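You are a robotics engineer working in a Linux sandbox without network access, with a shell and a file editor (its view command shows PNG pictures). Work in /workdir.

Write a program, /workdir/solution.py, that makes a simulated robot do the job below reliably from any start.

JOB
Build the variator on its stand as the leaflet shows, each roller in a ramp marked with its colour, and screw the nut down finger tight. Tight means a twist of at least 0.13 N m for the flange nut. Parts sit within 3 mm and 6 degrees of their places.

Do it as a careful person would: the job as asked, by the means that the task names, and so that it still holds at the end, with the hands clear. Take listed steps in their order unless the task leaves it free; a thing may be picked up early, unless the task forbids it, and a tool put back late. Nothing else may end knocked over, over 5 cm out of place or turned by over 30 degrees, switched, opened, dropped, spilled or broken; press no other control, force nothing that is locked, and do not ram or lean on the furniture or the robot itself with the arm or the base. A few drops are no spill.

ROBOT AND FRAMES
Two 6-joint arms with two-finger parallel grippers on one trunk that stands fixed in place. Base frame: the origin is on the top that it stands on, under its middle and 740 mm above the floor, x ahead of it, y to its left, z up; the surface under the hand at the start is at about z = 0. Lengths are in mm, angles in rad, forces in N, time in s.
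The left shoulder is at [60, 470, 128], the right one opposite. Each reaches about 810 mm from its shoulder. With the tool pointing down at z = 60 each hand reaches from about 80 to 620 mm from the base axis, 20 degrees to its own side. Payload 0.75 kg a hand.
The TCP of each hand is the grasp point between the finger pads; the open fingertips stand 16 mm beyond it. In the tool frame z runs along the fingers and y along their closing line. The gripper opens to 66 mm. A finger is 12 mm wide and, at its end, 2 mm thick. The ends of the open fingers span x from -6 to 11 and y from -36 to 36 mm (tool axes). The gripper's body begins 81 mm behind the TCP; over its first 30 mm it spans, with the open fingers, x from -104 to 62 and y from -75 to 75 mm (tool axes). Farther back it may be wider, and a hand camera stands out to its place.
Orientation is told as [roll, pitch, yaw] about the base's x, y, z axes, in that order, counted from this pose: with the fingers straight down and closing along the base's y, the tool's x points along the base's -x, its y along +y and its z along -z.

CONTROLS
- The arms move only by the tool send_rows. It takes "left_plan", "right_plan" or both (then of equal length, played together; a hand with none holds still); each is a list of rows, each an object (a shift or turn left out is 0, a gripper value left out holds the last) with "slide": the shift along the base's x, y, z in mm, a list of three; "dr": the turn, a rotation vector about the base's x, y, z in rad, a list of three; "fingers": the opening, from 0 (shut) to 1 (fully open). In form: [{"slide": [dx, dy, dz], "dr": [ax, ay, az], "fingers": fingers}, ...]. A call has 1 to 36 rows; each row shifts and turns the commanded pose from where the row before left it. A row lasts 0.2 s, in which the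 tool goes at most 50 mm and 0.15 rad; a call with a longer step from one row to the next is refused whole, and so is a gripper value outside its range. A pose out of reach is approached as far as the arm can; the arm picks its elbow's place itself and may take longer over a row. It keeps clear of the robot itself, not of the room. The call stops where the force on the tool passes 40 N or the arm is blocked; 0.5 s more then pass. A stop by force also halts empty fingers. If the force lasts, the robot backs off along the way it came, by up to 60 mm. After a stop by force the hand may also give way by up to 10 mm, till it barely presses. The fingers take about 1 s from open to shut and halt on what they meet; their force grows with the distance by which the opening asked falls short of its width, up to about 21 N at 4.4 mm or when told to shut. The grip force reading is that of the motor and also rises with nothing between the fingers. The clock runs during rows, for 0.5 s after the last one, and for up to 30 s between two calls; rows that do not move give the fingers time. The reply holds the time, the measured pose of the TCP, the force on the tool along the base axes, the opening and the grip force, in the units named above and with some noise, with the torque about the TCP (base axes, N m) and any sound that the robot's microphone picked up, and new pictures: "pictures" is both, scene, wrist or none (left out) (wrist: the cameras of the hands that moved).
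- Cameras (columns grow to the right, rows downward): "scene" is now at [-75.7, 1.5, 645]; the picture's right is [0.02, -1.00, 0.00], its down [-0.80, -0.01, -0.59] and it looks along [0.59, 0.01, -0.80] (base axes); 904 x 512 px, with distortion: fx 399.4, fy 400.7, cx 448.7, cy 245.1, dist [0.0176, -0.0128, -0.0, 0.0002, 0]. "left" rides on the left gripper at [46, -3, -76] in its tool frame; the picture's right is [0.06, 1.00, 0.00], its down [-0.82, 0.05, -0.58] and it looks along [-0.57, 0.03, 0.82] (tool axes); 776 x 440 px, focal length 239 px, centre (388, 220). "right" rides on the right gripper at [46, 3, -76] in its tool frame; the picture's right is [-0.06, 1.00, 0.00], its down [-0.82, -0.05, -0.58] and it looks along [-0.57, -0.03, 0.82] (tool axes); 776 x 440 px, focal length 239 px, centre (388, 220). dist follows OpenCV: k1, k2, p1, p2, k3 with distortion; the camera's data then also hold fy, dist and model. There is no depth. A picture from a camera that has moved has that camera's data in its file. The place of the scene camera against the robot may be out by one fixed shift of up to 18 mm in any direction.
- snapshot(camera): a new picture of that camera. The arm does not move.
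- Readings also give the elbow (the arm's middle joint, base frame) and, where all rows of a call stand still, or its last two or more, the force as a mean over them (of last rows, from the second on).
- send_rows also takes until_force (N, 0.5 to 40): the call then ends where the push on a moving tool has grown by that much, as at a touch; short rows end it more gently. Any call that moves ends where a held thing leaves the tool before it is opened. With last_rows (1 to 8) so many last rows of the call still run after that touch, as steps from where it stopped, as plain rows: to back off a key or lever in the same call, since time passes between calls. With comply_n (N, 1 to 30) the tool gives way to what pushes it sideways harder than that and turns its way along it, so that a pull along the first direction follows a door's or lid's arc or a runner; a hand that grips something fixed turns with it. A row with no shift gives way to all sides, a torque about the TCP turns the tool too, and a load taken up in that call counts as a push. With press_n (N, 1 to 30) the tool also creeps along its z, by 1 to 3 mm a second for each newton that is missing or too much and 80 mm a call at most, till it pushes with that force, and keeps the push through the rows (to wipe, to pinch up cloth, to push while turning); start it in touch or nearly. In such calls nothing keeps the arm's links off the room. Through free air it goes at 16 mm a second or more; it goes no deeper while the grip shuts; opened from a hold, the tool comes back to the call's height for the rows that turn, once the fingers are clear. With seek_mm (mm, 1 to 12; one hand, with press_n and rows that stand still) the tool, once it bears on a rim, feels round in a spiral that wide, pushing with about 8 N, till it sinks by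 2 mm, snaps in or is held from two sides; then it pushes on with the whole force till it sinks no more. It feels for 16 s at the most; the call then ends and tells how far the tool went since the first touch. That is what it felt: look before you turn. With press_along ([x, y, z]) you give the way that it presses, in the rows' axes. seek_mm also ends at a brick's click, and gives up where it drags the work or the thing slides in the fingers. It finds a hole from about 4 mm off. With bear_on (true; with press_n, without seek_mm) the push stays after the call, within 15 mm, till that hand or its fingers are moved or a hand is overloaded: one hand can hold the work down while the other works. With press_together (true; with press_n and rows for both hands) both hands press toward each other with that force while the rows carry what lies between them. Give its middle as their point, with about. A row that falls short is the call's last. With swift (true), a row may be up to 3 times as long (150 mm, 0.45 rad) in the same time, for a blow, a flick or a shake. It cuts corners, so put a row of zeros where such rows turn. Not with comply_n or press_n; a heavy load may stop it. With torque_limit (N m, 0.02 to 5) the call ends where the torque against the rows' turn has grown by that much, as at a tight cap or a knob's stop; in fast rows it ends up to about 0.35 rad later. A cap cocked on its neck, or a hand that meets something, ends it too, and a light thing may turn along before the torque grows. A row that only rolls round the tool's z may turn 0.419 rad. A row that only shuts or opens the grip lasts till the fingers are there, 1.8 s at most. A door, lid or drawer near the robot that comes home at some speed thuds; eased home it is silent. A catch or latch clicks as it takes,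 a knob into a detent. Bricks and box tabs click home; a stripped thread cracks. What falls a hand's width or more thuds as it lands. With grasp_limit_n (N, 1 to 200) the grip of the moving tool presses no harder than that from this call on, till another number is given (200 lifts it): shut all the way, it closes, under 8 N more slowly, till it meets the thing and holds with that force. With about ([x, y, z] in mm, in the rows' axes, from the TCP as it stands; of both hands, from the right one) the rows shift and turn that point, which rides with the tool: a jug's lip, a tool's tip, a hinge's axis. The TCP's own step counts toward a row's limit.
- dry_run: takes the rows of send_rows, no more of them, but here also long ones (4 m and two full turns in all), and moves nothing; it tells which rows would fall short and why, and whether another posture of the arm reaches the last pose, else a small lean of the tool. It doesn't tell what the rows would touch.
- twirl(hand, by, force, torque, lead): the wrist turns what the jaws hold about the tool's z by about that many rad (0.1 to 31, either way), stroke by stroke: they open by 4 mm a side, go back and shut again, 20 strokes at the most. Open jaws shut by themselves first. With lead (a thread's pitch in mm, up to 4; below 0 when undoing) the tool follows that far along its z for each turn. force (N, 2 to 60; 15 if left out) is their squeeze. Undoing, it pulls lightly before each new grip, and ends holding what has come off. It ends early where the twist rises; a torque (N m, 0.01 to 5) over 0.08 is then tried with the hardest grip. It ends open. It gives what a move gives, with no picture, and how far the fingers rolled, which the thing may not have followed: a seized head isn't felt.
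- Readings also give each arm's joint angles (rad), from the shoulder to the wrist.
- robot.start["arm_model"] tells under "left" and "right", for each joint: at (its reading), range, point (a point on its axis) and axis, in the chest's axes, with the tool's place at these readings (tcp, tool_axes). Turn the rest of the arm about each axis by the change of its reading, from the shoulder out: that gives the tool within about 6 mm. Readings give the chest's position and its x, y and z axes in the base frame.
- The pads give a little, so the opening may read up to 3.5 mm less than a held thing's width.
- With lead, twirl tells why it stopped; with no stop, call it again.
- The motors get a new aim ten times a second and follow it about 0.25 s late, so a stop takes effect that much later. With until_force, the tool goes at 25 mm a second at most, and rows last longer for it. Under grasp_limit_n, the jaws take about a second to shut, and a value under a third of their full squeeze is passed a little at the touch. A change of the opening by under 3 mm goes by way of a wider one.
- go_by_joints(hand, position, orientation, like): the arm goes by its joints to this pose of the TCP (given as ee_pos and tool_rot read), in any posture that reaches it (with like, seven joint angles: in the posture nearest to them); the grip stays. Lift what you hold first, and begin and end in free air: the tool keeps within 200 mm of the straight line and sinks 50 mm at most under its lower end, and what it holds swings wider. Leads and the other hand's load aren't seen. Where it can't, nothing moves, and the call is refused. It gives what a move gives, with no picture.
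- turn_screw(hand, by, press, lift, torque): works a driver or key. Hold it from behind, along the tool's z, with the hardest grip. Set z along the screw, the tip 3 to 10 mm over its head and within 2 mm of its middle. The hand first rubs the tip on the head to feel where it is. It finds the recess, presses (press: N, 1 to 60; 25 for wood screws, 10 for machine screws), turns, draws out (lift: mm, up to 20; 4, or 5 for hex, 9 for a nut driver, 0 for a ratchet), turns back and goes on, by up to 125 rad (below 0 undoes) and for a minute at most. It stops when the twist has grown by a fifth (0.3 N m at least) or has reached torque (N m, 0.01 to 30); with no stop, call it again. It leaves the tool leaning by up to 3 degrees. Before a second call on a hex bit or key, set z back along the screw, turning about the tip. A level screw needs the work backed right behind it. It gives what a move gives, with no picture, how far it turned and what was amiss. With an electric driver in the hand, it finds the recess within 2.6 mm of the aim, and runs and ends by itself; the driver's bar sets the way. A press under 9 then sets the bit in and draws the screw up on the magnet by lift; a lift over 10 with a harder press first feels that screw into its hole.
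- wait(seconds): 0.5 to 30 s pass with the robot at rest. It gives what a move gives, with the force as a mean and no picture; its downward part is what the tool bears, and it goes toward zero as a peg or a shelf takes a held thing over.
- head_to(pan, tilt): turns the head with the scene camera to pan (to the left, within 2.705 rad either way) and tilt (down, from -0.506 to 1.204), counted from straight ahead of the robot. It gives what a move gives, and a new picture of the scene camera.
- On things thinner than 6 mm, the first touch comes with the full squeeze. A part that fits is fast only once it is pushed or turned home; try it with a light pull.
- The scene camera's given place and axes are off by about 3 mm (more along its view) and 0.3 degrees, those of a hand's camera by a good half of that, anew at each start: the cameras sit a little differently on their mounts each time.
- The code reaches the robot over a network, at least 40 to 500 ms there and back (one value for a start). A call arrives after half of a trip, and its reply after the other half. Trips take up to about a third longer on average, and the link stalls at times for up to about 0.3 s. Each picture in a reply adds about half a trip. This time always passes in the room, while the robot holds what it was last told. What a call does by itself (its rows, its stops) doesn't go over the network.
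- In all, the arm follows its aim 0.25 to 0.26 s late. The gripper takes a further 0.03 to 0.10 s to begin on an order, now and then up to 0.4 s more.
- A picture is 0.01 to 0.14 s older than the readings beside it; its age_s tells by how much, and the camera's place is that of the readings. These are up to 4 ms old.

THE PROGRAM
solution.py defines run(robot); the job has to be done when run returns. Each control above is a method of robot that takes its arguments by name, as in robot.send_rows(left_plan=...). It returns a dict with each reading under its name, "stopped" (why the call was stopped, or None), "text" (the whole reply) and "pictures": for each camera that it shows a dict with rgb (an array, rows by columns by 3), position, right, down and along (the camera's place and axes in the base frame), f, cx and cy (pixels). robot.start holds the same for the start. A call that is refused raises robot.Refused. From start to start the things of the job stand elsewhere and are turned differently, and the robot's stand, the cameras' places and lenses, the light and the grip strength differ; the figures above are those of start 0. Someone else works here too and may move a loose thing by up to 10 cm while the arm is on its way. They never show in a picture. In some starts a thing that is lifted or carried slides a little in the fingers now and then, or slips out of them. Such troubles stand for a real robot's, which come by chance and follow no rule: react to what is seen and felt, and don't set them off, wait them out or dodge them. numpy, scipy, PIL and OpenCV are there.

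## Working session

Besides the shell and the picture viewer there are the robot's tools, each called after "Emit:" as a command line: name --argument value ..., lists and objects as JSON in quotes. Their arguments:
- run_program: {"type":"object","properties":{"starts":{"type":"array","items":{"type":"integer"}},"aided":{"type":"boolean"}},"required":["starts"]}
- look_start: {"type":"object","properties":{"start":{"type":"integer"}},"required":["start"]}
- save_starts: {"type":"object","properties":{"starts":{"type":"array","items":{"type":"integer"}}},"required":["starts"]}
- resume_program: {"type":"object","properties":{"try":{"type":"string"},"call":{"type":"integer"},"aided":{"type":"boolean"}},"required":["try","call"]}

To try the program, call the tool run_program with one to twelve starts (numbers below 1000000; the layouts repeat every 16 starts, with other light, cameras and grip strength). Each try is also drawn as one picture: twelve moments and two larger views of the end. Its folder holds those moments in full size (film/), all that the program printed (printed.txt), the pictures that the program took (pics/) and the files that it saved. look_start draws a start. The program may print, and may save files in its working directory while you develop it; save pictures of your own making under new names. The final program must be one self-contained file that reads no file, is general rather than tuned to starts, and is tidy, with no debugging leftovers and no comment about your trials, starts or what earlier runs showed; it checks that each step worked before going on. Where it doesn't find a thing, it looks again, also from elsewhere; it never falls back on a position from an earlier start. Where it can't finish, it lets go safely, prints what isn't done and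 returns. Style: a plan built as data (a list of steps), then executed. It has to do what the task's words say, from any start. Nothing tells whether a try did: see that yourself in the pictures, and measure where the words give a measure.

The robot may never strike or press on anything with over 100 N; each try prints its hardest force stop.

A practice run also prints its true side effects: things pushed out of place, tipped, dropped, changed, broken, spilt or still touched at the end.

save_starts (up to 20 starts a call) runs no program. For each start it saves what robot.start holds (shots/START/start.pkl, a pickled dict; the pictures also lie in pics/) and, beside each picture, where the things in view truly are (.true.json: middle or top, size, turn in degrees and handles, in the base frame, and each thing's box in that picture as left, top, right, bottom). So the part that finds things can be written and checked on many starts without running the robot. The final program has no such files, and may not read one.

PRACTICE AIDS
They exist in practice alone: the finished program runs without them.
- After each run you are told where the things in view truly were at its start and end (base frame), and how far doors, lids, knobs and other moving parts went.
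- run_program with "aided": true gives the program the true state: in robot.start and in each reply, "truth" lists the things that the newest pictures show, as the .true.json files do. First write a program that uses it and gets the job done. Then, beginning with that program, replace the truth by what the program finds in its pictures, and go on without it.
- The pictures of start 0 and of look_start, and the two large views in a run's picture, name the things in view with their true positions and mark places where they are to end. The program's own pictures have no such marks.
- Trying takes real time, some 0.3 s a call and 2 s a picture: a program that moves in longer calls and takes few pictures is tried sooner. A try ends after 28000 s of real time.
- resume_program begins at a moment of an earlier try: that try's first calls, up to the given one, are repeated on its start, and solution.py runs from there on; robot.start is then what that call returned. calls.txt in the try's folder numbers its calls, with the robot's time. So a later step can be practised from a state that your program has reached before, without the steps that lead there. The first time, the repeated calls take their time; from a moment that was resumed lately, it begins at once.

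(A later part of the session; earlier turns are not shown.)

```bash
cd /workdir; cat src/1_base.py src/2_vision.py
```

```text
"""Builds the variator on its stand: sleeve, pulley, red and green rollers, ramp plate, flange nut.

The scene camera gives the rough places of the parts. The hand cameras then fit edge models of
the parts and of the stand, and every grip and every fit is steered by those pictures. The right
hand assembles; the left one passes over what lies beyond the right one's reach.
Lengths are in mm and angles in rad; z = 0 is the table.
"""
from collections import namedtuple
from copy import copy
from itertools import islice, product

import cv2
import numpy as np
from scipy.ndimage import median_filter
from scipy.optimize import least_squares
from scipy.spatial.transform import Rotation

X, Y, Z = np.eye(3)
TOOL_DOWN = np.diag([-1.0, 1.0, -1.0])
DEG = np.pi / 180


class Failed(Exception):
    """A step could not be done."""


# ---------------------------------------------------------------- geometry

def turn(vector):
    return Rotation.from_rotvec(vector).as_matrix()


def turn_vector(matrix):
    return Rotation.from_matrix(matrix).as_rotvec()


def unit(v):
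    return v / np.maximum(np.linalg.norm(v, axis=-1, keepdims=True), 1e-12)


def norm(v):
    return float(np.linalg.norm(v))


def wrap(angle, period=2 * np.pi):
    return (angle + period / 2) % period - period / 2


def heading(v):
    return float(np.arctan2(v[1], v[0]))


def toward(angle):
    return np.array([np.cos(angle), np.sin(angle), 0.0])


def flat(v):
    return np.array([v[0], v[1], 0.0])


def swing(a, b):
    """The least turn that takes direction a to direction b."""
    axis = np.cross(a, b)
    if norm(axis) < 1e-9:
        axis = np.cross(a, X if abs(a[0]) < 0.9 else Y)
    return turn(unit(axis) * np.arctan2(norm(np.cross(a, b)), a @ b))


class Pose(namedtuple("Pose", "p R")):
    """A position and a rotation matrix; a @ b chains two of them."""

    def __matmul__(self, other):
        return Pose(self.p + self.R @ other.p, self.R @ other.R)

    def inverse(self):
        return Pose(-self.R.T @ self.p, self.R.T)

    def points(self, local):
        return np.asarray(local) @ self.R.T + self.p

    def shifted(self, by):
        return Pose(self.p + by, self.R)

    def at_height(self, z):
        return Pose(flat(self.p) + z * Z, self.R)

    @property
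    def axis(self):
        return self.R[:, 2]

    @property
    def tilt(self):
        return float(np.arccos(np.clip(self.R[2, 2], -1, 1)))

    @property
    def yaw(self):
        return float(np.arctan2(self.R[1, 0] - self.R[0, 1], self.R[0, 0] + self.R[1, 1]))


def upright(p, yaw=0.0):
    return Pose(np.array(p, float), turn(yaw * Z))


def tool_turn(yaw, lean=0.0):
    """The tool pointing down; a lean over 0 swings the fingertips away from the hand camera."""
    return turn(yaw * Z) @ turn(-lean * Y) @ TOOL_DOWN


# ---------------------------------------------------------------- pictures and edge fitting

# Colour steps from the inside of an edge to its outside; ANY takes a step of any kind.
ANY = np.zeros(3)
LIGHT = unit(np.array([1.0, 1.0, 1.0]))
DARK = -LIGHT
BLUE = unit(np.array([-1.0, 0.0, 1.0]))
RED = 1.3 * unit(np.array([1.0, -1.6, 0.5]))                   # these two show faintly, and count for more
GREEN = 2.4 * unit(np.array([-1.0, 1.0, 0.0]))
BRASS = unit(np.array([0.4, 0.6, -1.0]))

# Corners of a finger's gripping face in the tool frame, y counted outward from that face.
FINGER = np.array([[8.9, 0.1, 17.2], [-1.2, -0.1, 16.5], [-11.8, 3.0, -11.5], [11.5, 17.3, -5.7]])
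FINGERTIP = np.array([3.8, 0.0, 16.5])

# Samples of a thing's edges: points, tangents, outward directions and colour steps.
Edges = namedtuple("Edges", "points along out tone")
# A fitted pose, with the share of its edges that were found and the number that were in view.
Fit = namedtuple("Fit", "pose share count")


class View:
    """A picture with its camera; the camera's z looks ahead and its x to the picture's right."""

    def __init__(self, picture, camera=None):
        self.rgb = np.asarray(picture["rgb"], np.float32)
        self.camera = camera or camera_of(picture)
        self.focal = np.array([picture["f"], picture.get("fy", picture["f"])], float)
        self.centre = np.array([picture["cx"], picture["cy"]], float) - 0.5
        self.dist = np.array(picture.get("dist", np.zeros(5)), float)
        self.clear = np.ones(self.rgb.shape[:2], np.float32)

    def project(self, points):
        local = (points - self.camera.p) @ self.camera.R
        xy = local[..., :2] / np.maximum(local[..., 2:], 1.0)
        if self.dist.any():
            k1, k2, p1, p2, k3 = self.dist
            x, y = xy[..., 0], xy[..., 1]
            r2 = np.minimum(x * x + y * y, 3.0)
            gain = 1 + r2 * (k1 + r2 * (k2 + r2 * k3))
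            xy = np.stack([x * gain + 2 * p1 * x * y + p2 * (r2 + 2 * x * x),
                           y * gain + 2 * p2 * x * y + p1 * (r2 + 2 * y * y)], -1)
        return xy * self.focal + self.centre

    def along_sight(self, point, z):
        """The point at this height that lies behind the same pixel."""
        return self.camera.p + (point - self.camera.p) * (z - self.camera.p[2]) / (point[2] - self.camera.p[2])

    def hue(self, points):
        """How much redder than green the picture is at these points."""
        colours = sample(self.rgb, self.project(points))
        return (colours[..., 0] - colours[..., 1]) / (colours[..., 0] + colours[..., 1] + 10)

    def sees(self, pixels):
        return sample(self.clear, pixels) > 0.99

    def hide(self, points, margin=2):
        """Masks the picture of the convex body around these points."""
        hull = cv2.convexHull(np.clip(self.project(points), -4000, 4000).round().astype(np.int32))
        cv2.fillConvexPoly(self.clear, hull, 0)
        cv2.polylines(self.clear, [hull], True, 0, 2 * margin + 1)

    def hide_fingers(self, tool, width):
        for side in (-1, 1):
            tip, heel, back, edge = FINGER
            body = np.array([tip, heel, heel + 3 * (back - heel), tip + 3 * (edge - tip),
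                             tip + [0.5, 2.5, 0], [16, 70, -45], [0, 0, -45]])
            self.hide(tool.points(body * [1, side, 1] + side * width / 2 * Y))


def camera_of(picture):
    axes = np.array([picture["right"], picture["down"], picture["along"]], float).T
    return Pose(np.array(picture["position"], float), turn(turn_vector(axes)))


def sample(image, pixels):
    """The image at these pixels, interpolated; zero outside it."""
    rows = np.asarray(pixels, np.float32).reshape(-1, 2)
    padded = np.concatenate([rows, np.zeros((-len(rows) % 512, 2), np.float32)]).reshape(-1, 512, 2)
    values = cv2.remap(image, padded, None, cv2.INTER_LINEAR).reshape((-1,) + image.shape[2:])
    return values[:len(rows)].reshape(np.shape(pixels)[:-1] + image.shape[2:])


def edges(points, along, out, tone):
    points = np.atleast_2d(points)
    return Edges(points, *(np.broadcast_to(v, points.shape) for v in (along, out, tone)))


def join(parts):
    return Edges(*(np.concatenate(column) for column in zip(*parts)))


def keep(part, wanted):
    return Edges(*(column[wanted] for column in part))


def line(a, b, out, tone, count, inset=0.1):
    a, b = np.array(a, float), np.array(b, float)
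    return edges(a + np.linspace(inset, 1 - inset, count)[:, None] * (b - a), unit(b - a), out, tone)


def ring(radius, z, tone, count, outward=1, span=(0, 360)):
    angle = np.interp(np.arange(count) + 0.5, [0, count], span) * DEG
    radial = np.c_[np.cos(angle), np.sin(angle), np.zeros(count)]
    return edges(radius * radial + z * Z, np.cross(Z, radial), outward * radial, tone)


def turned(part, angle):
    R = turn(angle * Z)
    return Edges(part.points @ R.T, part.along @ R.T, part.out @ R.T, part.tone)


def near_side(part, eye, near=True):
    """Those samples of a ring that lie on the side of its cylinder which the eye sees."""
    facing = np.sum((eye - part.points) * unit(part.points * [1, 1, 0]), 1) > 0
    return keep(part, facing == near)


def cylinder(radius, top):
    return np.concatenate([ring(radius, z, ANY, 16).points for z in (0, top)])


def flanks(radius, z0, z1, eye, tone, count):
    """The two outlines of a cylinder's side."""
    half = np.arccos(min(radius / max(norm(eye[:2]), 1e-6), 1.0))
    normals = [toward(heading(eye) + side * half) for side in (-1, 1)]
    both = join([line(radius * n + z0 * Z, radius * n + z1 * Z, n, tone, count) for n in normals])
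    return keep(both, np.full(2 * count, half > 0.3))


def unhidden(part, eye, radius, z0, z1):
    """Those samples which a cylinder about the z axis does not hide from the eye."""
    rise = eye[2] - part.points[:, 2:]
    ends = np.clip((np.array([z0, z1]) - part.points[:, 2:]) / np.where(abs(rise) < 1e-6, 1e-6, rise), 0, 1)
    run = eye[:2] - part.points[:, :2]
    closest = -np.sum(part.points[:, :2] * run, 1) / np.maximum(np.sum(run * run, 1), 1e-9)
    t = np.clip(closest, ends.min(1), ends.max(1))
    inside = np.linalg.norm(part.points[:, :2] + t[:, None] * run, axis=1) < radius
    return keep(part, ~inside | (ends[:, 0] == ends[:, 1]))


def outline(view, shape, pose):
    """A shape's edges as this view would show them, with their pixels and outward normals."""
    part = shape(pose.inverse().points(view.camera.p))
    pixels = view.project(pose.points(part.points))
    along = view.project(pose.points(part.points + 0.1 * part.along)) - pixels
    out = view.project(pose.points(part.points + 0.1 * part.out)) - pixels
    normals = unit(along[:, ::-1] * [1, -1])
    normals *= np.where(np.sum(normals * out, 1, keepdims=True) < 0, -1, 1)
    return part, pixels, normals


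def step_strength(change, tone):
    """How much of the wanted colour step there is in these changes of colour."""
    signed = np.maximum(-np.sum(change * tone, -1), 0)
    return np.where(np.any(tone != 0, -1), signed, np.linalg.norm(change, axis=-1))


def find_edges(view, pixels, normals, tone, reach):
    """For each sample: how far along its normal the likeliest edge lies, and its strength."""
    offsets = np.arange(-reach - 1, reach + 1.01, 0.5)
    across = pixels[:, None] + normals[:, None] * offsets[:, None]
    sideways = (normals[:, ::-1] * [1, -1])[:, None]
    colours = sum(sample(view.rgb, across + k * sideways) for k in (-1, 0, 1)) / 3
    strength = step_strength(colours[:, 2:] - colours[:, :-2], tone[:, None])
    offsets, across = offsets[2:-2], across[:, 2:-2]
    before, middle, after = strength[:, :-2], strength[:, 1:-1], strength[:, 2:]
    crest = (middle >= before) & (middle > after) & view.sees(across)
    merit = crest * np.sqrt(middle) * np.exp(-0.5 * (offsets / reach) ** 2)
    best = (np.arange(len(pixels)), merit.argmax(1))
    bend = np.minimum(before[best] - 2 * middle[best] + after[best], -1e-6)
    shift = offsets[best[1]] + np.clip(0.25 * (before[best] - after[best]) / bend, -0.5, 0.5)
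    return shift, middle[best] * crest[best]


def fit_shape(view, shape, guess, slack, reaches=(6, 4, 3, 2, 2), prior=None):
    """Fits a shape's edges to the picture. slack: how far it may lie from the prior, along and
    about x, y and z."""
    pose, prior = guess, prior or guess
    stiffness = 1 / np.array(slack, float)
    for reach in reaches:
        part, pixels, normals = outline(view, shape, pose)
        seen = view.sees(pixels)
        if seen.sum() < 8:
            return Fit(guess, 0.0, 0)
        part, pixels, normals = keep(part, seen), pixels[seen], normals[seen]
        shift, strength = find_edges(view, pixels, normals, part.tone, reach)
        found = pixels + normals * shift[:, None]
        trust = np.clip((strength - 3) / 12, 0, 1)
        for scale in np.array([0.5, 0.3, 0.2, 0.2]) * reach:
            points = pose.points(part.points)
            pixels = view.project(points)
            miss = np.sum((found - pixels) * normals, 1)
            slope = np.stack([np.sum((view.project(points + 0.01 * a) - pixels) * normals, 1) / 0.01
                              for a in (X, Y, Z)], 1)
            slope = np.c_[slope, np.cross(points - pose.p, slope)]
            weight = trust / (1 + (miss / scale) ** 2) ** 2
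            off = np.r_[prior.p - pose.p, turn_vector(prior.R @ pose.R.T)]
            step = np.linalg.solve(slope.T @ (slope * weight[:, None]) + np.diag(stiffness ** 2),
                                   slope.T @ (weight * miss) + stiffness ** 2 * off)
            pose = Pose(pose.p + step[:3], turn(step[3:]) @ pose.R)
    return Fit(pose, float(np.mean((abs(miss) < 0.8) & (strength > 5))), len(miss))


def scan(view, shape, poses, shifts, blur=1.2):
    """How well the shape's edges meet the picture's at each pose (rows) and shift (columns)."""
    smooth = cv2.GaussianBlur(view.rgb, (0, 0), blur)
    du, dv = (cv2.Sobel(smooth, cv2.CV_32F, dx, 1 - dx, ksize=1) / 2 for dx in (1, 0))
    size = np.sqrt(np.sum(du * du + dv * dv, 2, keepdims=True)) + 4.0
    du, dv = du / size * view.clear[..., None], dv / size * view.clear[..., None]
    scores = []
    for pose in poses:
        part, _, normals = outline(view, shape, pose)
        pixels = view.project(pose.points(part.points) + shifts[:, None])
        change = sample(du, pixels) * normals[:, :1] + sample(dv, pixels) * normals[:, 1:]
        seen = sample(view.clear, pixels).sum(1)
        scores.append(step_strength(change, part.tone).sum(1) / np.maximum(seen, 0.6 * len(normals)))
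    return np.array(scores)


def disc(radius, step):
    """Level shifts on a grid, out to this radius."""
    ticks = np.arange(-np.floor(radius / step), radius / step + 0.01) * step
    grid = np.stack(np.meshgrid(ticks, ticks, [0.0]), -1).reshape(-1, 3)
    return grid[np.linalg.norm(grid, axis=1) <= radius]
```

```bash
cd /workdir; cat src/3_shapes.py src/4_arm.py
```

```text
# ---------------------------------------------------------------- the things, as edge models
# Each takes the eye's place in the thing's own frame, whose origin is the middle of its foot.

BOARD = np.array([130.0, 330.0, 10.0])             # half depth, half width, top
LEAFLET_RISE = unit(np.array([0.5, 0.0, 1.0]))
BASE = np.array([50.0, 65.0, 13.4])                # the same of the stand's base
SHAFT_TOP = 78.0
WALL_TOP = 17.1                                    # of the ramps' walls, over the pulley's foot


def board(eye):
    sides = []
    for normal, half, span in ((X, 130, 330), (-X, 130, 330), (Y, 330, 130), (-Y, 330, 130)):
        middle, across = half * normal + BOARD[2] * Z, span * np.cross(Z, normal)
        sides.append(line(middle - across, middle + across, normal, -BLUE, span // 6, 0.02))
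    return join(sides)


def leaflet(eye):
    sides = [line(s * 210 * Y, s * 210 * Y + 200 * LEAFLET_RISE, s * Y, LIGHT, 15) for s in (-1, 1)]
    return join(sides + [line(-210 * Y, 210 * Y, -X, LIGHT, 40, 0.03)])


def stand_base(eye):
    sides = []
    for normal, half, span in ((X, 50, 65), (-X, 50, 65), (Y, 65, 50), (-Y, 65, 50)):
        middle = half * normal + (1.1 if eye @ normal > half else 13.4) * Z
        across = span * np.cross(Z, normal)
        sides.append(line(middle - across, middle + across, normal, BLUE, 24, 0.05))
    return join(sides)


def shaft_end(eye):
    return join([flanks(5.95, 67, 75, eye, ANY, 5), near_side(ring(5.4, 76.7, ANY, 24), eye, False)])


def bare_stand(eye):
    low = join([stand_base(eye), ring(21.3, 22.6, -BLUE, 40), ring(13.1, 22.6, LIGHT, 24, -1)])
    return join([unhidden(low, eye, 8.5, 13, 78), flanks(7.3, 33, 61, eye, ANY, 10), shaft_end(eye)])


def sleeved_stand(eye):
    low = unhidden(join([stand_base(eye), ring(21.3, 22.6, -BLUE, 40)]), eye, 13, 13, 55)
    return join([unhidden(low, eye, 8.5, 13, 78), shaft_end(eye)])


def sleeve(eye):
    steep = abs(eye[2] - 19) > norm(eye[:2])
    parts = [flanks(12, 2, 36, eye, ANY, 6 if steep else 16)]
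    for end, side in ((0, -1), (38, 1)):
        facing = side * (eye[2] - end) > 0
        if facing or not steep:
            parts.append(near_side(ring(12, end - 1.1 * side, LIGHT if steep else ANY, 32), eye))
        if facing:
            parts += [ring(10.6, end, ANY, 32), ring(7.35, end - 1.2 * side, LIGHT if steep else ANY, 24, -1)]
    return join(parts)


def pulley_sixth(tone):
    """One ramp, along x: the edges on the rim, and those down in the dish."""
    rim = [ring(radius, 27, step, count, outward, span)
           for radius, outward in ((54.55, 1), (52.2, -1))
           for step, count, span in ((tone, 4, (-6.3, 6.3)), (ANY, 6, (10, 50)))]
    dish = [line([x, -5.85, z], [x, 5.85, z], out, tone, 4, 0.15) for x, z, out in ((39.05, 9.5, -X), (49.85, 12.1, X))]
    for side in (-1, 1):
        end = toward(side * 7.9 * DEG)
        rim.append(line(52.2 * end + 27 * Z, 54.55 * end + 27 * Z, side * Y, tone, 2, 0.35))
        dish.append(line([39.05, side * 5.85, 9.5], [49.85, side * 5.85, 12.1], side * Y, tone, 4, 0.15))
        dish += [line([22, side * y, WALL_TOP], [48, side * y, WALL_TOP], out * side * Y, LIGHT, 5)
                 for y, out in ((8.85, -1), (10.55, 1))]
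    return join(rim), join(dish)


PULLEY_RIM, PULLEY_DISH = (join([turned(pulley_sixth((RED, GREEN)[k % 2])[level], k * 60 * DEG) for k in range(6)])
                           for level in (0, 1))


def pulley_rim(eye):
    return join([PULLEY_RIM, unhidden(ring(57, 2.95, ANY, 48), eye, 55.3, 4, 27)])


def pulley(eye):
    dish = unhidden(PULLEY_DISH, eye, 16.5, 11, 28)
    at_rim = dish.points + (27 - dish.points[:, 2:]) / (eye[2] - dish.points[:, 2:]) * (eye - dish.points)
    return join([pulley_rim(eye), keep(dish, np.linalg.norm(at_rim[:, :2], axis=1) < 51.5),
                 ring(15.9, 28, LIGHT, 24), ring(13.8, 28, BRASS, 24)])


def roller(tone):
    def shape(eye):
        parts = [flanks(8.65, 0, 13.3, eye, tone, 8)]
        for end, side in ((0, -1), (13.3, 1)):
            averted = side * (eye[2] - end) < 0
            rim = near_side(ring(8.65, end, tone, 28), eye, averted)
            parts.append(rim._replace(out=rim.out * 0.01 + side * Z) if averted else rim)
        return join(parts)
    return shape


def plate(eye):
    parts = [ring(7.57, 20.5, LIGHT, 24, -1), near_side(ring(13.77, 20.5, LIGHT, 32), eye)]
    for angle in np.array([30, 150, 270]) * DEG:
        local = turn(-angle * Z) @ eye
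        slide = [ring(50.6, 1, BRASS, 20, 1, (12, 108)), line([42.9, -2.8, 7.25], [42.9, 2.8, 7.25], X, ANY, 2, 0.3)]
        if local[0] > 39.2:
            slide.append(line([39.2, -6.9, 7.25], [39.2, 6.9, 7.25], -X, -BRASS, 6))
        for side in (-1, 1):
            y, slot = side * 6.9, side * 2.8
            flank = ([39.2, y, 7.25], [47.3, y, 7.25]) if side * local[1] < 6.9 else ([39.2, y, 5.1], [49.3, y, 1.5])
            slide += [line(*flank, side * Y, -BRASS, 5),
                      line([42.9, slot, 7.25], [50.35, slot, 7.25], -side * Y, ANY, 3, 0.25),
                      line([50.35, slot, 7.25], [50.35, y, 7.25], X, ANY, 2, 0.3)]
        parts.append(turned(join(slide), angle))
    return join(parts)


def covered_pulley(eye):
    """The ramp plate, with the pulley's rim under it."""
    down = (PULLEY.seat - PLATE.seat) * Z
    rim = pulley_rim(eye - down)
    return join([plate(eye), rim._replace(points=rim.points + down)])


def nut(eye):
    flats = [turned(line([8.5, -4.9, 11.6], [8.5, 4.9, 11.6], X, ANY, 5, 0.2), k * 60 * DEG) for k in range(6)]
    return join(flats + [ring(5.5, 11.6, LIGHT, 20, -1), unhidden(ring(12, 1.6, ANY, 32), eye, 9.9, 3, 11.6)])


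def fingertips(width):
    def shape(eye):
        parts = []
        for side in (-1, 1):
            tip, heel, back, edge = FINGER * [1, side, 1] + side * width / 2 * Y
            parts += [line(tip, heel, -side * Y, DARK, 8, 0.2),
                      line(heel, heel + 0.6 * (back - heel), -side * Y, DARK, 16, 0.07),
                      line(tip, tip + 0.55 * (edge - tip), X + Z, DARK, 16)]
        return join(parts)
    return shape


# ---------------------------------------------------------------- the parts

# A way of lying on the bench: the tilt, the height of the middle, and the headings and spins that
# look different, all angles in degrees.
Rest = namedtuple("Rest", "tilt lift headings spins")

# body: the radius, top and bore of the cylinders that enclose it. width: between the fingers.
# grip: the height on its axis at which it is held, pad: that point's x in the tool frame, and depth:
# how far the fingertips go beyond it. seat: the height of its foot on the stand, and entries: how far
# above the seat it meets something that it has to slip over. proof: the share of its edges that has
# to be found before a thing is taken for it.
class Kind(namedtuple("Kind", "name shape body width grip pad depth seat entries proof rests")):
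    @property
    def radius(self):
        return max(radius for radius, _, _ in self.body)

    @property
    def height(self):
        return max(top for _, top, _ in self.body)


SLEEVE = Kind("sleeve", sleeve, [(12, 38, 0)], 24, 28, 3.4, 6, 16.5, [61.5], 0.62,
              [Rest(0, 19, [0], [0]), Rest(90, 12, range(0, 180, 12), [0])])
PULLEY = Kind("pulley", pulley, [(57, WALL_TOP, 0), (57, 27, 51), (16, 28, 0)], 31.8, 24, 3.4, 4.5, 24.2, [54], 0.42,
              [Rest(0, 14, [0], range(0, 120, 8))])
PLATE = Kind("ramp plate", plate, [(51, 7.3, 0), (14, 20.5, 0)], 27.5, 17.4, 3.4, 3.5, 43.6, [28.5, 11], 0.42,
             [Rest(0, 10.2, [0], range(0, 120, 8))])
NUT = Kind("flange nut", nut, [(12, 3, 0), (9.8, 11.6, 0)], 17, 7.6, 1.0, 3.0, 65.4, [5.3], 0.62,
           [Rest(0, 5.8, [0], [0, 20, 40]), Rest(35, 8, range(0, 360, 30), [0, 30])])
ROLLERS = RED_ROLLER, GREEN_ROLLER = [
    Kind(name, roller(tone), [(8.65, 13.3, 0)], 13.3, 6.65, 3.4, 1.5, None, [7], 0.52,
         [Rest(90, 8.65, range(0, 180, 15), [0]), Rest(0, 6.65, [0], [0])])
    for name, tone in (("red roller", RED), ("green roller", GREEN))]


def middle_of(kind, pose):
    return pose.points(kind.height / 2 * Z)


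def stands(pose):
    return abs(pose.axis[2]) > 0.6


def end_for_end(kind, pose):
    return pose @ Pose(kind.height * Z, turn(np.pi * X))


def slack_of(kind, pose, shift):
    """How far a fit may stray from this pose: a small part that lies flat is taken to stay so."""
    askew = abs(wrap(pose.tilt, np.pi / 2)) > 0.2
    lean = 0.2 if askew else 0.1 if kind.radius > 20 else 0.03
    return [shift, shift, 3, lean, lean, 0.2]


def best_fit(view, shape, poses, radius, slack, allowed=None):
    """Scans these poses over the allowed level shifts up to the radius, and fits the likeliest ones."""
    pixel = norm(poses[0].p - view.camera.p) / view.focal[0]
    step = max(1.3 * pixel, radius / 26)
    shifts = disc(radius, step)
    if allowed:
        shifts = shifts[allowed(shifts)]
    if len(shifts) == 0:
        return Fit(poses[0], 0.0, 0)
    scores = scan(view, shape, poses, shifts, 0.8 * step / pixel)
    reach = int(2 + 2 * step / pixel)
    fits = []
    for _ in range(3):
        i, j = np.unravel_index(scores.argmax(), scores.shape)
        fits.append(fit_shape(view, shape, poses[i].shifted(shifts[j]), slack, (reach, reach, 3, 2, 2)))
        scores[i, np.linalg.norm(shifts - shifts[j], axis=1) < 3 * step] = 0
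    return max(fits, key=lambda fit: fit.share)


def search(view, kind, spot, radius, floors, bears=None):
    """The best fit of a part that lies in any of its ways near the line of sight to this spot.
    bears tells at which points one of the floors is to be reckoned with."""
    fits = []
    for rest, floor in product(kind.rests, floors):
        middle = view.along_sight(spot, floor + rest.lift)
        turns = [turn(a * DEG * Z) @ turn(rest.tilt * DEG * Y) @ turn(b * DEG * Z)
                 for a in rest.headings for b in rest.spins]
        poses = [Pose(middle - R[:, 2] * kind.height / 2, R) for R in turns]
        allowed = bears and (lambda shifts: bears(floor, middle + shifts))
        fits.append(best_fit(view, kind.shape, poses, radius, slack_of(kind, poses[0], 8), allowed))
    return max(fits, key=lambda fit: fit.share)


# ---------------------------------------------------------------- the arms

FULL_OPENING = 66.0
REACH = 580.0                                                  # shoulder to wrist, elbow still bent
SHOULDER = np.eye(6)[1]
PLAY = np.array([2.0, 8.0, 6.5, 1.3, 3.5, 1.8]) * 1e-3         # friction holds the joints back by this
PLAY_PER_MM, SAG_PER_MM = 22e-6, 55e-6                         # the shoulder's, for each mm of lever

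# What a hand holds: the kind of part, its pose in the tool frame, and the opening that it takes.
Hold = namedtuple("Hold", "kind pose width")


class Arm:
    """One arm. Its poses are true ones: the readings corrected by what its camera has measured."""

    def __init__(self, cell, side):
        start = cell.robot.start
        model = start["arm_model"][side]
        chest = Pose(np.array(start["chest position"]), np.array(start["chest axes"]).T)
        self.cell, self.side = cell, side
        self.used = [i for i, axis in enumerate(model["axis"]) if any(axis)]
        self.rest = np.array(model["at"])[self.used]
        self.limits = np.array(model["range"])[self.used]
        self.pivots = chest.points(np.array(model["point"])[self.used])
        self.axes = unit(np.array(model["axis"])[self.used] @ chest.R.T)
        self.tool = chest @ Pose(np.array(model["tcp"]), turn(turn_vector(np.array(model["tool_axes"]).T)))
        self.shoulder = self.pivots[1]
        self.hand_length = norm(self.tool.p - self.pivots[4])
        self.errors = np.zeros(15)
        self.sightings = []
        self.sense = np.zeros(6)                                # the way each joint last went
        self.offset = self.usual = np.zeros(6)                  # what the orders lacked lately, and on average
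        self.hold = None
        self.read(start)
        self.order = self.q.copy()
        tool = self.chain(self.q)[0]
        if norm(turn_vector(tool.R @ TOOL_DOWN)) < 0.1:         # it was told to point straight down
            self.order = self.solve(Pose(tool.p, TOOL_DOWN), self.q)
        self.mount = tool.inverse() @ camera_of(start["pictures"][side])

    # -- kinematics

    def chain(self, q):
        """The tool's pose at these joint angles, and its Jacobian."""
        link, axes, pivots = Pose(np.zeros(3), np.eye(3)), [], []
        turns = turn(self.axes * (q - self.rest)[:, None])
        for axis, pivot, R in zip(self.axes, self.pivots, turns):
            axes.append(link.R @ axis)
            pivots.append(link.points(pivot))
            link = link @ Pose(pivot - R @ pivot, R)
        tool = link @ self.tool
        return tool, np.r_[np.cross(axes, tool.p - np.array(pivots)).T, np.array(axes).T]

    def solve(self, pose, q):
        """The joint angles near q that give this pose, or None."""
        for _ in range(40):
            tool, jacobian = self.chain(q)
            miss = np.r_[pose.p - tool.p, turn_vector(pose.R @ tool.R.T)]
            step = np.linalg.lstsq(jacobian, miss, rcond=1e-7)[0]
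            q = q + step * min(1.0, 0.3 / max(abs(step).max(), 1e-12))
            if abs(step).max() < 1e-6:
                return q
        return None

    def true_pose(self, q, errors=None):
        """errors: six joint offsets, the base's shift, and the tool's shift and turn."""
        e = self.errors if errors is None else errors
        return (self.chain(q + e[:6])[0] @ Pose(e[9:12], turn(e[12:]))).shifted(e[6:9])

    def joints_for(self, pose, seed=None):
        """The readings at which the tool truly has this pose; None if it is out of reach."""
        e = self.errors
        plain = pose.shifted(-e[6:9]) @ Pose(e[9:12], turn(e[12:])).inverse()
        wrist = plain.p - self.hand_length * plain.axis - self.shoulder
        if norm(wrist) > REACH + 14:
            return None
        if seed is None:
            bearing = heading(wrist) * self.axes[0, 2]
            roll = wrap(heading(wrist) - heading(plain.R[:, 1]) + np.pi / 2) * (self.axes[5] @ self.tool.axis)
            seed = np.array([bearing, 0.2, 1.3, 0.0, 1.5, roll])
        q = self.solve(plain, seed + e[:6])
        if q is None:
            return None
        q = q - e[:6]
        inside = np.all((q > self.limits[:, 0] + 0.03) & (q < self.limits[:, 1] - 0.03))
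        return q if inside else None

    def stretch(self, pose):
        """How far from the shoulder the wrist is with the tool at this pose."""
        return norm(pose.p - self.errors[6:9] - self.hand_length * pose.axis - self.shoulder)

    def reaches(self, *poses):
        """Whether the arm takes these poses with room to spare in its joints."""
        if not all(220 < self.stretch(pose) < REACH for pose in poses):
            return False
        low, high = self.limits.T
        return all(q is not None and q[4] > 0.35 and np.all((q > low + 0.1) & (q < high - 0.1))
                   for q in map(self.joints_for, poses))

    def within_reach(self, pose):
        """The pose, drawn in toward the shoulder as far as need be."""
        for by in range(0, 200, 5):
            drawn = pose.shifted(-by * toward(self.bearing(pose.p)))
            if self.stretch(drawn) <= REACH:
                return drawn
        raise Failed(f"the {self.side} hand cannot reach {pose.p.round()}")

    def bearing(self, point):
        return heading(point - self.shoulder)

    def read(self, reply):
        angles = Rotation.from_euler("xyz", reply[self.side + "_tool_rot"])
        told = Pose(np.array(reply[self.side + "_ee_pos"], float), angles.as_matrix() @ TOOL_DOWN)
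        rough = np.array(reply[self.side + "_joint angles"])[self.used]
        exact = self.solve(told, rough)
        self.q = exact if exact is not None and abs(exact - rough).max() < 0.02 else rough
        self.width = reply[self.side + "_width"]
        self.twist = abs(np.dot(reply[self.side + "_wrist_torque"], told.axis))
        self.picture = reply["pictures"].get(self.side) if reply.get("pictures") else None

    @property
    def pose(self):
        return self.true_pose(self.q)

    def calibrate(self, camera):
        """Learns the arm's errors from one more true pose of its camera."""
        self.sightings.append((self.q.copy(), camera))
        spread = np.r_[np.array([1, 0.5, 0.7, 3, 3, 4]) * DEG, [12, 12, 3], [1, 1, 1], np.full(3, 0.2 * DEG)]

        def misses(errors):
            found = [(self.true_pose(q, errors), seen @ self.mount.inverse()) for q, seen in self.sightings]
            return np.concatenate([errors / spread] + [
                np.r_[(a.p - b.p) / 0.4, turn_vector(a.R @ b.R.T) / (0.12 * DEG)] for a, b in found])

        self.errors = least_squares(misses, self.errors, x_scale=spread).x

    # -- moving

    def track(self, goals, pace):
        """Joint angles along straight lines through the goals, a row apart."""
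        track = [self.q]
        for goal in goals:
            first, begin = track[-1], self.true_pose(track[-1])
            last = self.joints_for(goal)
            if last is None:
                raise Failed(f"the {self.side} hand cannot reach {goal.p.round()}")
            turning = max(norm(turn_vector(goal.R @ begin.R.T)), abs(last - first)[3:].max())
            rows = int(np.ceil(max(norm(goal.p - begin.p) / pace, turning / 0.12, 1)))
            for t in np.arange(1, rows) / rows:
                between = first + t * (last - first)
                wanted = Pose(begin.p + t * (goal.p - begin.p), self.true_pose(between).R)
                straight = self.joints_for(wanted, between)
                track.append(between if straight is None else straight)
            track.append(last)
        return np.array(track)

    def play_rows(self, rows, order, look=False, **limits):
        """Plays rows that lead to this joint order, and tells why they were stopped, if they were."""
        self.order = order
        for first in range(0, len(rows), 36):
            pictures = "wrist" if look and first + 36 >= len(rows) else "none"
            reply = self.cell.call("send_rows", pictures=pictures, **{self.side + "_plan": rows[first:first + 36]}, **limits)
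            stopped = reply["stopped"] or ("out of reach" if "out of reach" in reply["text"] else None)
            if stopped:
                self.order = self.resting_order()
                break
        if self.hold and self.width < self.hold.width - 5:
            lost, self.hold = self.hold, None
            self.cell.bench.expect(lost.kind, middle_of(lost.kind, self.pose @ lost.pose))
            raise Failed(f"the {lost.kind.name} slipped out of the {self.side} hand")
        return stopped

    def send(self, orders, opening=None, look=False):
        """Plays these joint orders as rows."""
        rows, poses = [], [self.chain(q)[0] for q in [self.order] + list(orders)]
        for a, b in zip(poses, poses[1:]):
            slide, dr = b.p - a.p, turn_vector(b.R @ a.R.T)
            parts = int(max(norm(slide) / 49, norm(dr) / 0.147)) + 1
            rows += [{"slide": (slide / parts).tolist(), "dr": (dr / parts).tolist()} for _ in range(parts)]
        if opening is not None:
            rows[0]["fingers"] = opening / FULL_OPENING
        stopped = self.play_rows(rows, orders[-1], look)
        if stopped:
            raise Failed(f"the {self.side} hand was stopped: {stopped}")

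    def roll(self, by, step, look=False, **limits):
        """Turns the last joint alone, and tells whether a limit stopped it."""
        count = max(int(np.ceil(abs(by) / step)), 1)
        row = {"dr": (self.chain(self.order)[0].axis * by / count).tolist()}
        self.sense[5] = np.sign(by)
        return bool(self.play_rows([row] * count, self.order + by * np.eye(6)[5], look, **limits))

    def order_for(self, q):
        """The order that brings the joints to q against the arm's weight and their friction."""
        lever = norm(flat(self.chain(q)[0].p - self.shoulder)) * SHOULDER
        return q + self.offset - SAG_PER_MM * lever + self.sense * (PLAY + PLAY_PER_MM * lever)

    def resting_order(self):
        """The order that holds the arm where it is, pushing no way; a stop leaves it with this one."""
        self.sense, self.offset = np.zeros(6), self.usual
        return self.order_for(self.q)

    def move(self, *goals, pace=35.0, opening=None, look=False, free=True):
        """Goes through these poses. Where a free move, which touches nothing, falls short, the
        orders that follow make up for it."""
        track = self.track(goals, pace)
        steps = np.diff(track, axis=0) * (np.ptp(track, axis=0) > 6e-4)
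        orders = []
        for q, step in zip(track, np.r_[steps[:1], steps]):
            self.sense = np.where(step == 0, self.sense, np.sign(step))
            orders.append(self.order_for(q))
        overstretched = self.stretch(self.pose) > REACH + 10
        self.send(orders[overstretched:] + orders[-1:], opening, look)
        if free:
            self.offset = self.offset + 0.7 * np.clip(track[-1] - self.q, -0.02, 0.02)
            self.usual = self.usual + 0.15 * (self.offset - self.usual)

    def settle(self, goal, within=0.6):
        """Goes to a pose and corrects until the readings agree with it."""
        for _ in range(6):
            miss = goal.p - self.pose.p
            if norm(miss * [1, 1, 0.5]) < within and norm(turn_vector(goal.R @ self.pose.R.T)) < within * DEG:
                break
            self.move(goal, pace=12.0)

    def relax(self, down=0.0):
        """Stops pushing against whatever the hand touches, but for aiming this far down."""
        sinking = np.linalg.solve(self.chain(self.q)[1], np.r_[-down * Z, np.zeros(3)])
        self.send([self.resting_order() + sinking])

    def set_fingers(self, opening):
        self.hold = None
        self.play_rows([{"fingers": opening / FULL_OPENING}], self.order)

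    def look(self, tool=None):
        """The hand camera's view, in the frame in which the tool has this pose."""
        if self.picture is None:
            self.picture = self.cell.robot.snapshot(camera=self.side)["pictures"][self.side]
        tool = tool or self.pose
        view = View(self.picture, tool @ self.mount)
        view.hide_fingers(tool, self.width)
        return view
```

```bash
cd /workdir; cat src/5_bench.py src/6_grips.py
```

```text
# ---------------------------------------------------------------- the bench, from the scene camera

# An upright cylinder that the hands keep away from.
Post = namedtuple("Post", "p radius top bore", defaults=[0])
MAST_RADIUS = 35.0
ROBOT_POSTS = [Post(np.zeros(3), 66, 40)] + [
    Post(np.array([60.0, y, 0]), radius, top) for y in (-470, 470) for radius, top in ((128, 30), (85, 170))]
RAIL_TOP = 13.5                                                # the rollers lie between low rails
SAME_SPOT = 22.0
CELL = 2.0                                                     # the side of a cell of the chart


def grid(xs, ys, step):
    """A level grid of points at the height of the board's top."""
    return np.stack(np.meshgrid(np.arange(*xs, step), np.arange(*ys, step), [BOARD[2]], indexing="ij"), -1)[:, :, 0]


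def blurred(image, mm):
    return cv2.GaussianBlur(image.astype(np.float32), (0, 0), mm / CELL)


def warmth_of(view, area):
    red, _, blue = sample(view.rgb, view.project(area)).transpose(2, 0, 1)
    return (red - blue) / (red + blue + 20)


def stand_out(chart):
    """How far each cell's colour departs from its surroundings; long straight edges don't count."""
    changes = []
    for size in ((41, 1, 1), (1, 41, 1)):
        plain = median_filter(chart, size=size)
        changes.append(np.linalg.norm(chart - plain, axis=2) / (plain.mean(2) + 10))
    return np.minimum(*changes)


class Bench:
    """Where the board, the stand and the leaflet are, and where the parts seem to lie."""

    def __init__(self, picture):
        view, area = View(picture), grid((50, 600), (-540, 400), CELL)
        size = tuple(int(2 * half / CELL) for half in BOARD[1::-1])
        wood = cv2.boxFilter(warmth_of(view, area), -1, size, borderType=cv2.BORDER_CONSTANT)
        middle = flat(area[np.unravel_index(wood.argmax(), wood.shape)])

        poses = [upright(middle + dz * Z, a * DEG) for a in range(-12, 13, 2) for dz in (-12, 0, 12)]
        top = best_fit(view, board, poses, 40, [30, 30, 30, 1e-3, 1e-3, 0.1])
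        self.board = upright(flat(top.pose.p), top.pose.yaw)
        self.camera_error = top.pose.p[2] * Z
        view = self.view_of(picture)

        self.area = self.board.points(grid((-290, 260), (-480, 450), CELL))
        self.rails, self.spots, self.parts = [], {}, []
        self.built = [(22, 23, 0), (10, SHAFT_TOP, 0)]           # the cylinders that rise from the stand
        self.stand = self.find_stand(view)
        if top.share < 0.4 or self.stand is None:
            raise Failed("the board with the stand is not in view")

        behind = self.board.points((BOARD[0] + 50) * X)
        poses = [upright(behind + y * Y, a * DEG) for a in range(-12, 13, 3) for y in (-100, 0, 100)]
        sheet = best_fit(view, leaflet, poses, 70, [30, 30, 1, 0.01, 0.05, 0.1])
        self.leaflet = sheet.pose if sheet.share > 0.3 else self.board @ upright((BOARD[0] + 15) * X)

    def view_of(self, picture):
        return View(picture, camera_of(picture).shifted(-self.camera_error))

    def find_stand(self, view):
        """The stand's pose, by its blue base, or None."""
        def shape(eye):
            part = stand_base(eye)
            for radius, top, _ in self.built:
                part = unhidden(part, eye, radius, BASE[2], top)
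            return part

        warmth = blurred(warmth_of(view, self.area), 25) + (self.off_board(self.area) > 60)
        bluest = self.area[np.unravel_index(warmth.argmin(), warmth.shape)]
        poses = [upright(bluest, self.board.yaw + a * DEG) for a in range(-90, 90, 10)]
        base = best_fit(view, shape, poses, 50, [20, 20, 0.1, 1e-3, 1e-3, 0.1])
        return upright(flat(base.pose.p) + BOARD[2] * Z, base.pose.yaw) if base.share > 0.4 else None

    @property
    def fixtures(self):
        return ROBOT_POSTS + self.rails + [Post(self.stand.p, r, BOARD[2] + top, bore) for r, top, bore in self.built]

    # -- heights

    def off_board(self, points):
        """How far these points lie beyond the board's edge; below 0 on it."""
        return np.max(abs(self.board.inverse().points(points)[..., :2]) - BOARD[:2], -1)

    def off_base(self, points):
        return np.max(abs(self.stand.inverse().points(points)[..., :2]) - BASE[:2], -1)

    def floor(self, points, margin=0.0):
        return BOARD[2] * (self.off_board(points) < margin) + BASE[2] * (self.off_base(points) < margin)

    def bears(self, height, points):
        """Whether a thing with its middle over these points may lie at this height."""
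        return (self.floor(points, -7) <= height) & (height <= self.floor(points, 7))

    def ground(self, points, margin, but=None):
        """The height of what stands under these points, or within the margin of them, leaving out
        the part at the spot `but`."""
        height = self.floor(points, margin)
        sheet = self.leaflet.inverse().points(points)
        slope = (sheet[..., 0] + margin + 5) * LEAFLET_RISE[2] / LEAFLET_RISE[0]
        height = np.maximum(height, np.minimum(slope, 275) * (abs(sheet[..., 1]) < 215 + margin))
        for post in self.fixtures + self.others(but):
            away = np.hypot(points[..., 0] - post.p[0], points[..., 1] - post.p[1])
            height = np.maximum(height, post.top * (away < post.radius + margin) * (away >= post.bore - margin))
        return height

    # -- the loose parts

    def hide_leaflet(self, view):
        view.hide(self.leaflet.points([s * 215 * Y + t * LEAFLET_RISE for s in (-1, 1) for t in (-3, 300)]))

    def search(self, view, kind, spot, radius):
        return search(view, kind, spot, radius, [0, BOARD[2], BOARD[2] + BASE[2]], self.bears)

    def others(self, spot):
        return [post for post in self.parts if spot is None or norm(flat(post.p - spot)) > SAME_SPOT]

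    def forget(self, kind, spot):
        self.parts = self.others(spot)
        self.spots[kind.name] = [s for s in self.spots[kind.name] if norm(flat(s - spot)) > SAME_SPOT]

    def expect(self, kind, above):
        """Makes the spot under this point the first one at which the part is looked for."""
        self.spots[kind.name].insert(0, flat(above) + (self.floor(above) + kind.height / 2) * Z)

    def note(self, kind, pose):
        spot = middle_of(kind, pose)
        self.forget(kind, spot)
        self.spots[kind.name].insert(0, spot)
        radius = kind.radius if stands(pose) else np.hypot(kind.radius, kind.height / 2)
        self.parts.append(Post(spot, radius, pose.points(cylinder(kind.radius, kind.height))[:, 2].max()))

    def peaks(self, score, least, apart, count):
        """The places where the score is highest."""
        score, found = score.copy(), []
        while len(found) < count and score.max() > least:
            found.append(self.area[np.unravel_index(score.argmax(), score.shape)])
            score[np.linalg.norm(self.area - found[-1], axis=2) < apart] = 0
        return found

    def survey(self, view, loose):
        """Lists for each kind of loose part the spots where one may lie, the likeliest first."""
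        self.hide_leaflet(view)
        for post in self.fixtures:
            if post.top > RAIL_TOP:
                view.hide(flat(post.p) + cylinder(post.radius + 2, post.top))
        self.spots, self.parts = {kind.name: [] for kind in loose}, []
        chart = sample(view.rgb, view.project(self.area))
        self.spot_discs(view, chart, loose)
        self.spot_rollers(view, loose)
        self.spot_steel(view, chart, [kind for kind in (SLEEVE, NUT) if kind in loose])

    def in_sight(self, view, off_base):
        """The cells of the chart that the view shows, at least this far from the stand's base's edge."""
        return view.sees(view.project(self.area)) * (abs(self.off_base(self.area)) >= off_base)

    def spot_discs(self, view, chart, loose):
        """The pulley is the busiest patch of the chart, and the ramp plate the most brassy one."""
        light = chart.sum(2) + 20
        busy = np.hypot(*np.gradient(np.log(light))) * blurred(self.in_sight(view, 4), 3) ** 8
        brass = (2 * chart[..., 1] - chart[..., 0] - chart[..., 2]) / light
        for kind, score in ((PULLEY, blurred(busy, 22)), (PLATE, blurred(brass, 20) - blurred(brass, 60))):
            spots = self.peaks(score * self.in_sight(view, 0), 0, 60, 2) if kind in loose else []
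            fits = sorted((self.search(view, kind, spot, 24) for spot in spots), key=lambda fit: -fit.share)
            self.spots[kind.name] = [middle_of(kind, fit.pose) for fit in fits]
            for fit in fits[:1]:
                self.note(kind, fit.pose)
                view.hide(fit.pose.points(cylinder(kind.radius, kind.height)))

    def spot_rollers(self, view, loose):
        hue = view.hue(self.area)
        hue = blurred(hue - median_filter(hue, size=(1, 23)), 3.5) * self.in_sight(view, 5)
        for kind, sign in zip(ROLLERS, (1, -1)):
            blots = self.peaks(sign * hue, 0.13, 16, 5)
            self.spots[kind.name] = [view.along_sight(blot, self.floor(blot) + kind.radius) for blot in blots]
            for spot in self.spots[kind.name][:loose.count(kind)]:
                self.parts.append(Post(spot, 11, spot[2] + kind.radius))
                view.hide(spot + cylinder(13, 18) - 9 * Z)

    def spot_steel(self, view, chart, kinds):
        """The sleeve and the nut are the strongest blots that are left; their shapes tell which is which."""
        blots = self.peaks(blurred(stand_out(chart) * self.in_sight(view, 0), 6), 0.08, 40, 4)
        ranks = list(range(len(blots)))
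        if len(kinds) == 2 and len(blots) > 1:
            first, second = (self.search(view, SLEEVE, blot, 24).share - self.search(view, NUT, blot, 24).share
                             for blot in blots[:2])
            ranks[:2] = [1, 0] if second > first + 0.1 else [0, 1]
        for kind in kinds:
            spots = [view.along_sight(blots[i], self.floor(blots[i]) + kind.height / 2) for i in ranks]
            self.spots[kind.name] = spots
            self.parts += [Post(spot, kind.radius + 8, self.floor(spot) + kinds[0].height) for spot in spots[:1]]
            ranks[:2] = ranks[:2][::-1]

    def spots_in(self, view, loose, kind):
        """Where this kind of part may lie by a view that shows only some of the bench."""
        glance = copy(self)
        glance.survey(view, loose)
        return glance.spots[kind.name]

    def places(self, kind, near, shoulder):
        """Free and level places for this part, in easy reach from the shoulder, the best first."""
        places = self.board.points(grid((-240, 130), (-400, 400), 8)).reshape(-1, 3)
        reach = np.linalg.norm((places - shoulder)[:, :2], axis=1)
        handy = (reach > 260) & (reach < 535) & (np.linalg.norm(places[:, :2], axis=1) > MAST_RADIUS + 95)
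        places, reach = places[handy], reach[handy]
        places[:, 2] = self.floor(places)
        radius = max(kind.radius, 0.6 * kind.height)
        room = np.zeros(len(places))
        for spare in (4, 12, 25, 40):
            around = np.concatenate([ring(r, 0, ANY, 20).points for r in np.linspace(0, radius + spare, 5)])
            level = np.all(self.ground(places[:, None] + around, 4, near) == places[:, 2:], axis=1)
            room[level] = spare
        cost = np.linalg.norm(places - near, axis=1) + 3 * np.maximum(reach - 480, 0) - 6 * room
        chosen = []
        for place in places[room > 0][np.argsort(cost[room > 0])]:
            if all(norm(place - other) > 30 for other in chosen):
                chosen.append(place)
        return chosen[:40]


# ---------------------------------------------------------------- choosing grips and ways

HAND_BODY = np.array([[x, y, z] for x in np.linspace(-104, 62, 9) for y in np.linspace(-75, 75, 9) for z in (-81, -115)]
                     + [point for z in (-150, -200, -240) for point in ring(55, z, ANY, 12).points])
LEANS = np.array([0, 10, -10, 20, -20, 30, -30, 40, -40, 45, -45, 50]) * DEG
SPARE_OPENING = 18.0
CRUISING = 60.0                                                # over the tallest loose part


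def hand_points(opening):
    """Points on the hand's skin, in the tool frame."""
    finger = np.array([[x, opening / 2 + y, FINGERTIP[2] - back] for back in (0, 10, 22, 36, 55, 75)
                       for x in np.linspace(-1.2 - 0.38 * back, 8.9 + 0.1 * back, 2 + back // 20)
                       for y in np.linspace(0, 2.5 + 0.45 * back, 2 + back // 30)])
    return np.concatenate([finger, finger * [1, -1, 1], HAND_BODY])


def near_mast(tool, points):
    return np.linalg.norm(tool.points(points)[:, :2], axis=1).min() < MAST_RADIUS


def backed(tool, by):
    return tool.shifted(-by * tool.axis)


def yaw_of(tool):
    return heading(tool.R[:, 1]) - np.pi / 2


def width_of(kind, part):
    return 2 * kind.radius if kind in ROLLERS and stands(part) else kind.width


def lies_as_fitted(kind, part):
    return not stands(part) if kind in ROLLERS else part.axis[2] > 0.6


def grip_pose(kind, part, closing, lean):
    """The tool's pose for holding a part with the fingers closing along this direction."""
    up = part.axis * np.sign(part.axis[2]) if stands(part) else Z
    down = unit(closing * (closing @ up) - up)
    R = np.c_[np.cross(closing, down), closing, down] @ turn(-lean * Y)
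    depth = kind.depth if lies_as_fitted(kind, part) else min(6.0, kind.grip - 2)
    beyond = (depth - 5 * abs(np.sin(lean))) / np.cos(lean)
    return Pose(part.points(kind.grip * Z) - R @ [kind.pad, 0, FINGERTIP[2] - beyond], R)


class Planner:
    """Chooses poses which the arms reach, and at which the hands touch nothing else."""

    def __init__(self, bench, builder):
        self.bench, self.builder = bench, builder

    def lack(self, tool, points, margin, but=None):
        """How much higher the tool would have to be for these points of it to be clear."""
        world = tool.points(points)
        room = 1 + 0.08 * np.clip(FINGERTIP[2] - points[:, 2], 0, 120)
        return np.max(self.bench.ground(world, margin, but) + room - world[:, 2])

    def allows(self, arm, tool, opening, margin, but):
        """Whether the hand can come in to this pose along its fingers."""
        way = [tool, backed(tool, 20), backed(tool, 40)]
        if arm.stretch(way[-1]) > REACH:
            return False
        points = hand_points(opening)
        clear = all(self.lack(pose, points, margin, but) < 0 and not near_mast(pose, points) for pose in way)
        return clear and arm.reaches(way[0], way[-1])

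    def viewpoint(self, arm, spot, distance, swivel=0.0, least_lean=0.0):
        """A pose from which the fingers point at the spot, or None."""
        points = hand_points(FULL_OPENING)
        for lean in least_lean + np.arange(0, 0.8, 0.15):
            tool = backed(Pose(spot, tool_turn(arm.bearing(spot) + swivel, lean)), distance)
            tool = tool.shifted(max(0, self.lack(tool, points, 12) + 10, CRUISING + 20 - tool.p[2]) * Z)
            if arm.reaches(tool) and not near_mast(tool, points):
                return tool
        return None

    def route(self, arm, goal):
        """Poses that lead to the goal at a height at which the hand and its load clear everything."""
        points = hand_points(arm.width if arm.hold else FULL_OPENING)
        if arm.hold:
            kind = arm.hold.kind
            load = [cylinder(radius, kind.height) for radius in np.arange(kind.radius, 0, -14)]
            points = np.concatenate([points, arm.hold.pose.points(np.concatenate(load))])
        way = [arm.true_pose(q) for q in arm.track([goal], 12.0)]
        height = max(tool.p[2] + max(self.lack(tool, points, 10) + 7, CRUISING - tool.points(points)[:, 2].min())
                     for tool in way)
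        detour = [tool.shifted(50 * unit(flat(tool.p))) for tool in way if near_mast(tool, points)]
        stops = [way[0]] * bool(way[0].p[2] < height - 2) + detour[len(detour) // 2:][:1] + [goal] * bool(goal.p[2] < height - 2)
        return [arm.within_reach(tool.at_height(height)) for tool in stops] + [goal]

    def grips(self, arm, kind, part, leans, margin):
        """The poses in which this arm can take the part, the handiest first."""
        if stands(part):
            closings = [part.R @ toward(a * DEG) for a in range(0, 360, 60 if kind is NUT else 30 if kind.radius > 20 else 15)]
        else:
            across = part.axis if kind in ROLLERS else unit(np.cross(Z, part.axis))
            closings = [across, -across]
        spot, rated = middle_of(kind, part), []
        for closing, lean, shallower in product(closings, leans, (0, 2, 4) if kind in ROLLERS else [0]):
            tool = backed(grip_pose(kind, part, closing, lean), shallower)
            swivel = abs(wrap(yaw_of(tool) - arm.bearing(spot)))
            rated.append((2 * abs(lean) + np.pi - tool.tilt + 0.3 * swivel + shallower, tool))
        for _, tool in sorted(rated, key=lambda pair: pair[0]):
            if self.allows(arm, tool, width_of(kind, part) + SPARE_OPENING, margin, spot):
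                yield tool

    def fitting_grip(self, kind, part, margins=(8, 1)):
        """A grip of the building hand with which the part can go on the stand, or None."""
        if not lies_as_fitted(kind, part):
            return None
        leans = [0.0] if kind is NUT or kind in ROLLERS else LEANS[abs(LEANS) < 0.4]
        return next((tool for margin in margins for tool in self.grips(self.builder, kind, part, leans, margin)), None)

    def landing(self, arm, kind, held, places, level):
        """A pose in which a part that is held like this can be set down, with its axis level or
        upright, so that the building hand can go on with it; or None."""
        axis = TOOL_DOWN @ held.axis
        R = swing(axis, unit(flat(axis)) if level else Z) @ TOOL_DOWN
        if R[2, 2] > -0.3:
            return None
        for place in places:
            for swivel in np.array([0, 30, -30, 60, -60, 90, -90, 120, -120, 150, -150]) * DEG:
                turned_to = turn((arm.bearing(place) + swivel) * Z) @ R @ held.R
                part = Pose(place + level * (kind.radius * Z - kind.height / 2 * turned_to[:, 2]), turned_to)
                if not self.allows(arm, part @ held.inverse(), 2 * SPARE_OPENING + 12, 8, None):
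                    continue
                if lies_as_fitted(kind, part):
                    if self.fitting_grip(kind, part, [10]):
                        return part
                    break
                if next(self.grips(self.builder, kind, part, LEANS[abs(LEANS) > 0.6], 10), None):
                    return part
        return None

    def transfer(self, arm, kind, part):
        """A way of bringing a part to where, and how, the building hand needs it: the part's pose
        as it is taken, the grip, and the pose in which it is set down."""
        spot = middle_of(kind, part)
        self.bench.forget(kind, spot)
        places = self.bench.places(kind, spot, self.builder.shoulder)
        ways = [part, end_for_end(kind, part)] if kind is SLEEVE and not stands(part) else [part]
        choices = [(not stands(part), LEANS)]
        if not lies_as_fitted(kind, part):
            choices.insert(0, (stands(part), LEANS[abs(LEANS) > 0.4]))
        for margin in (8, 1):
            for level, leans in choices:
                for way in ways:
                    for tool in islice(self.grips(arm, kind, way, leans, margin), 12):
                        landing = self.landing(arm, kind, tool.inverse() @ way, places, level)
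                        if landing:
                            return way, tool, landing
        raise Failed(f"no way was found to take the {kind.name} from {spot.round()}")
```

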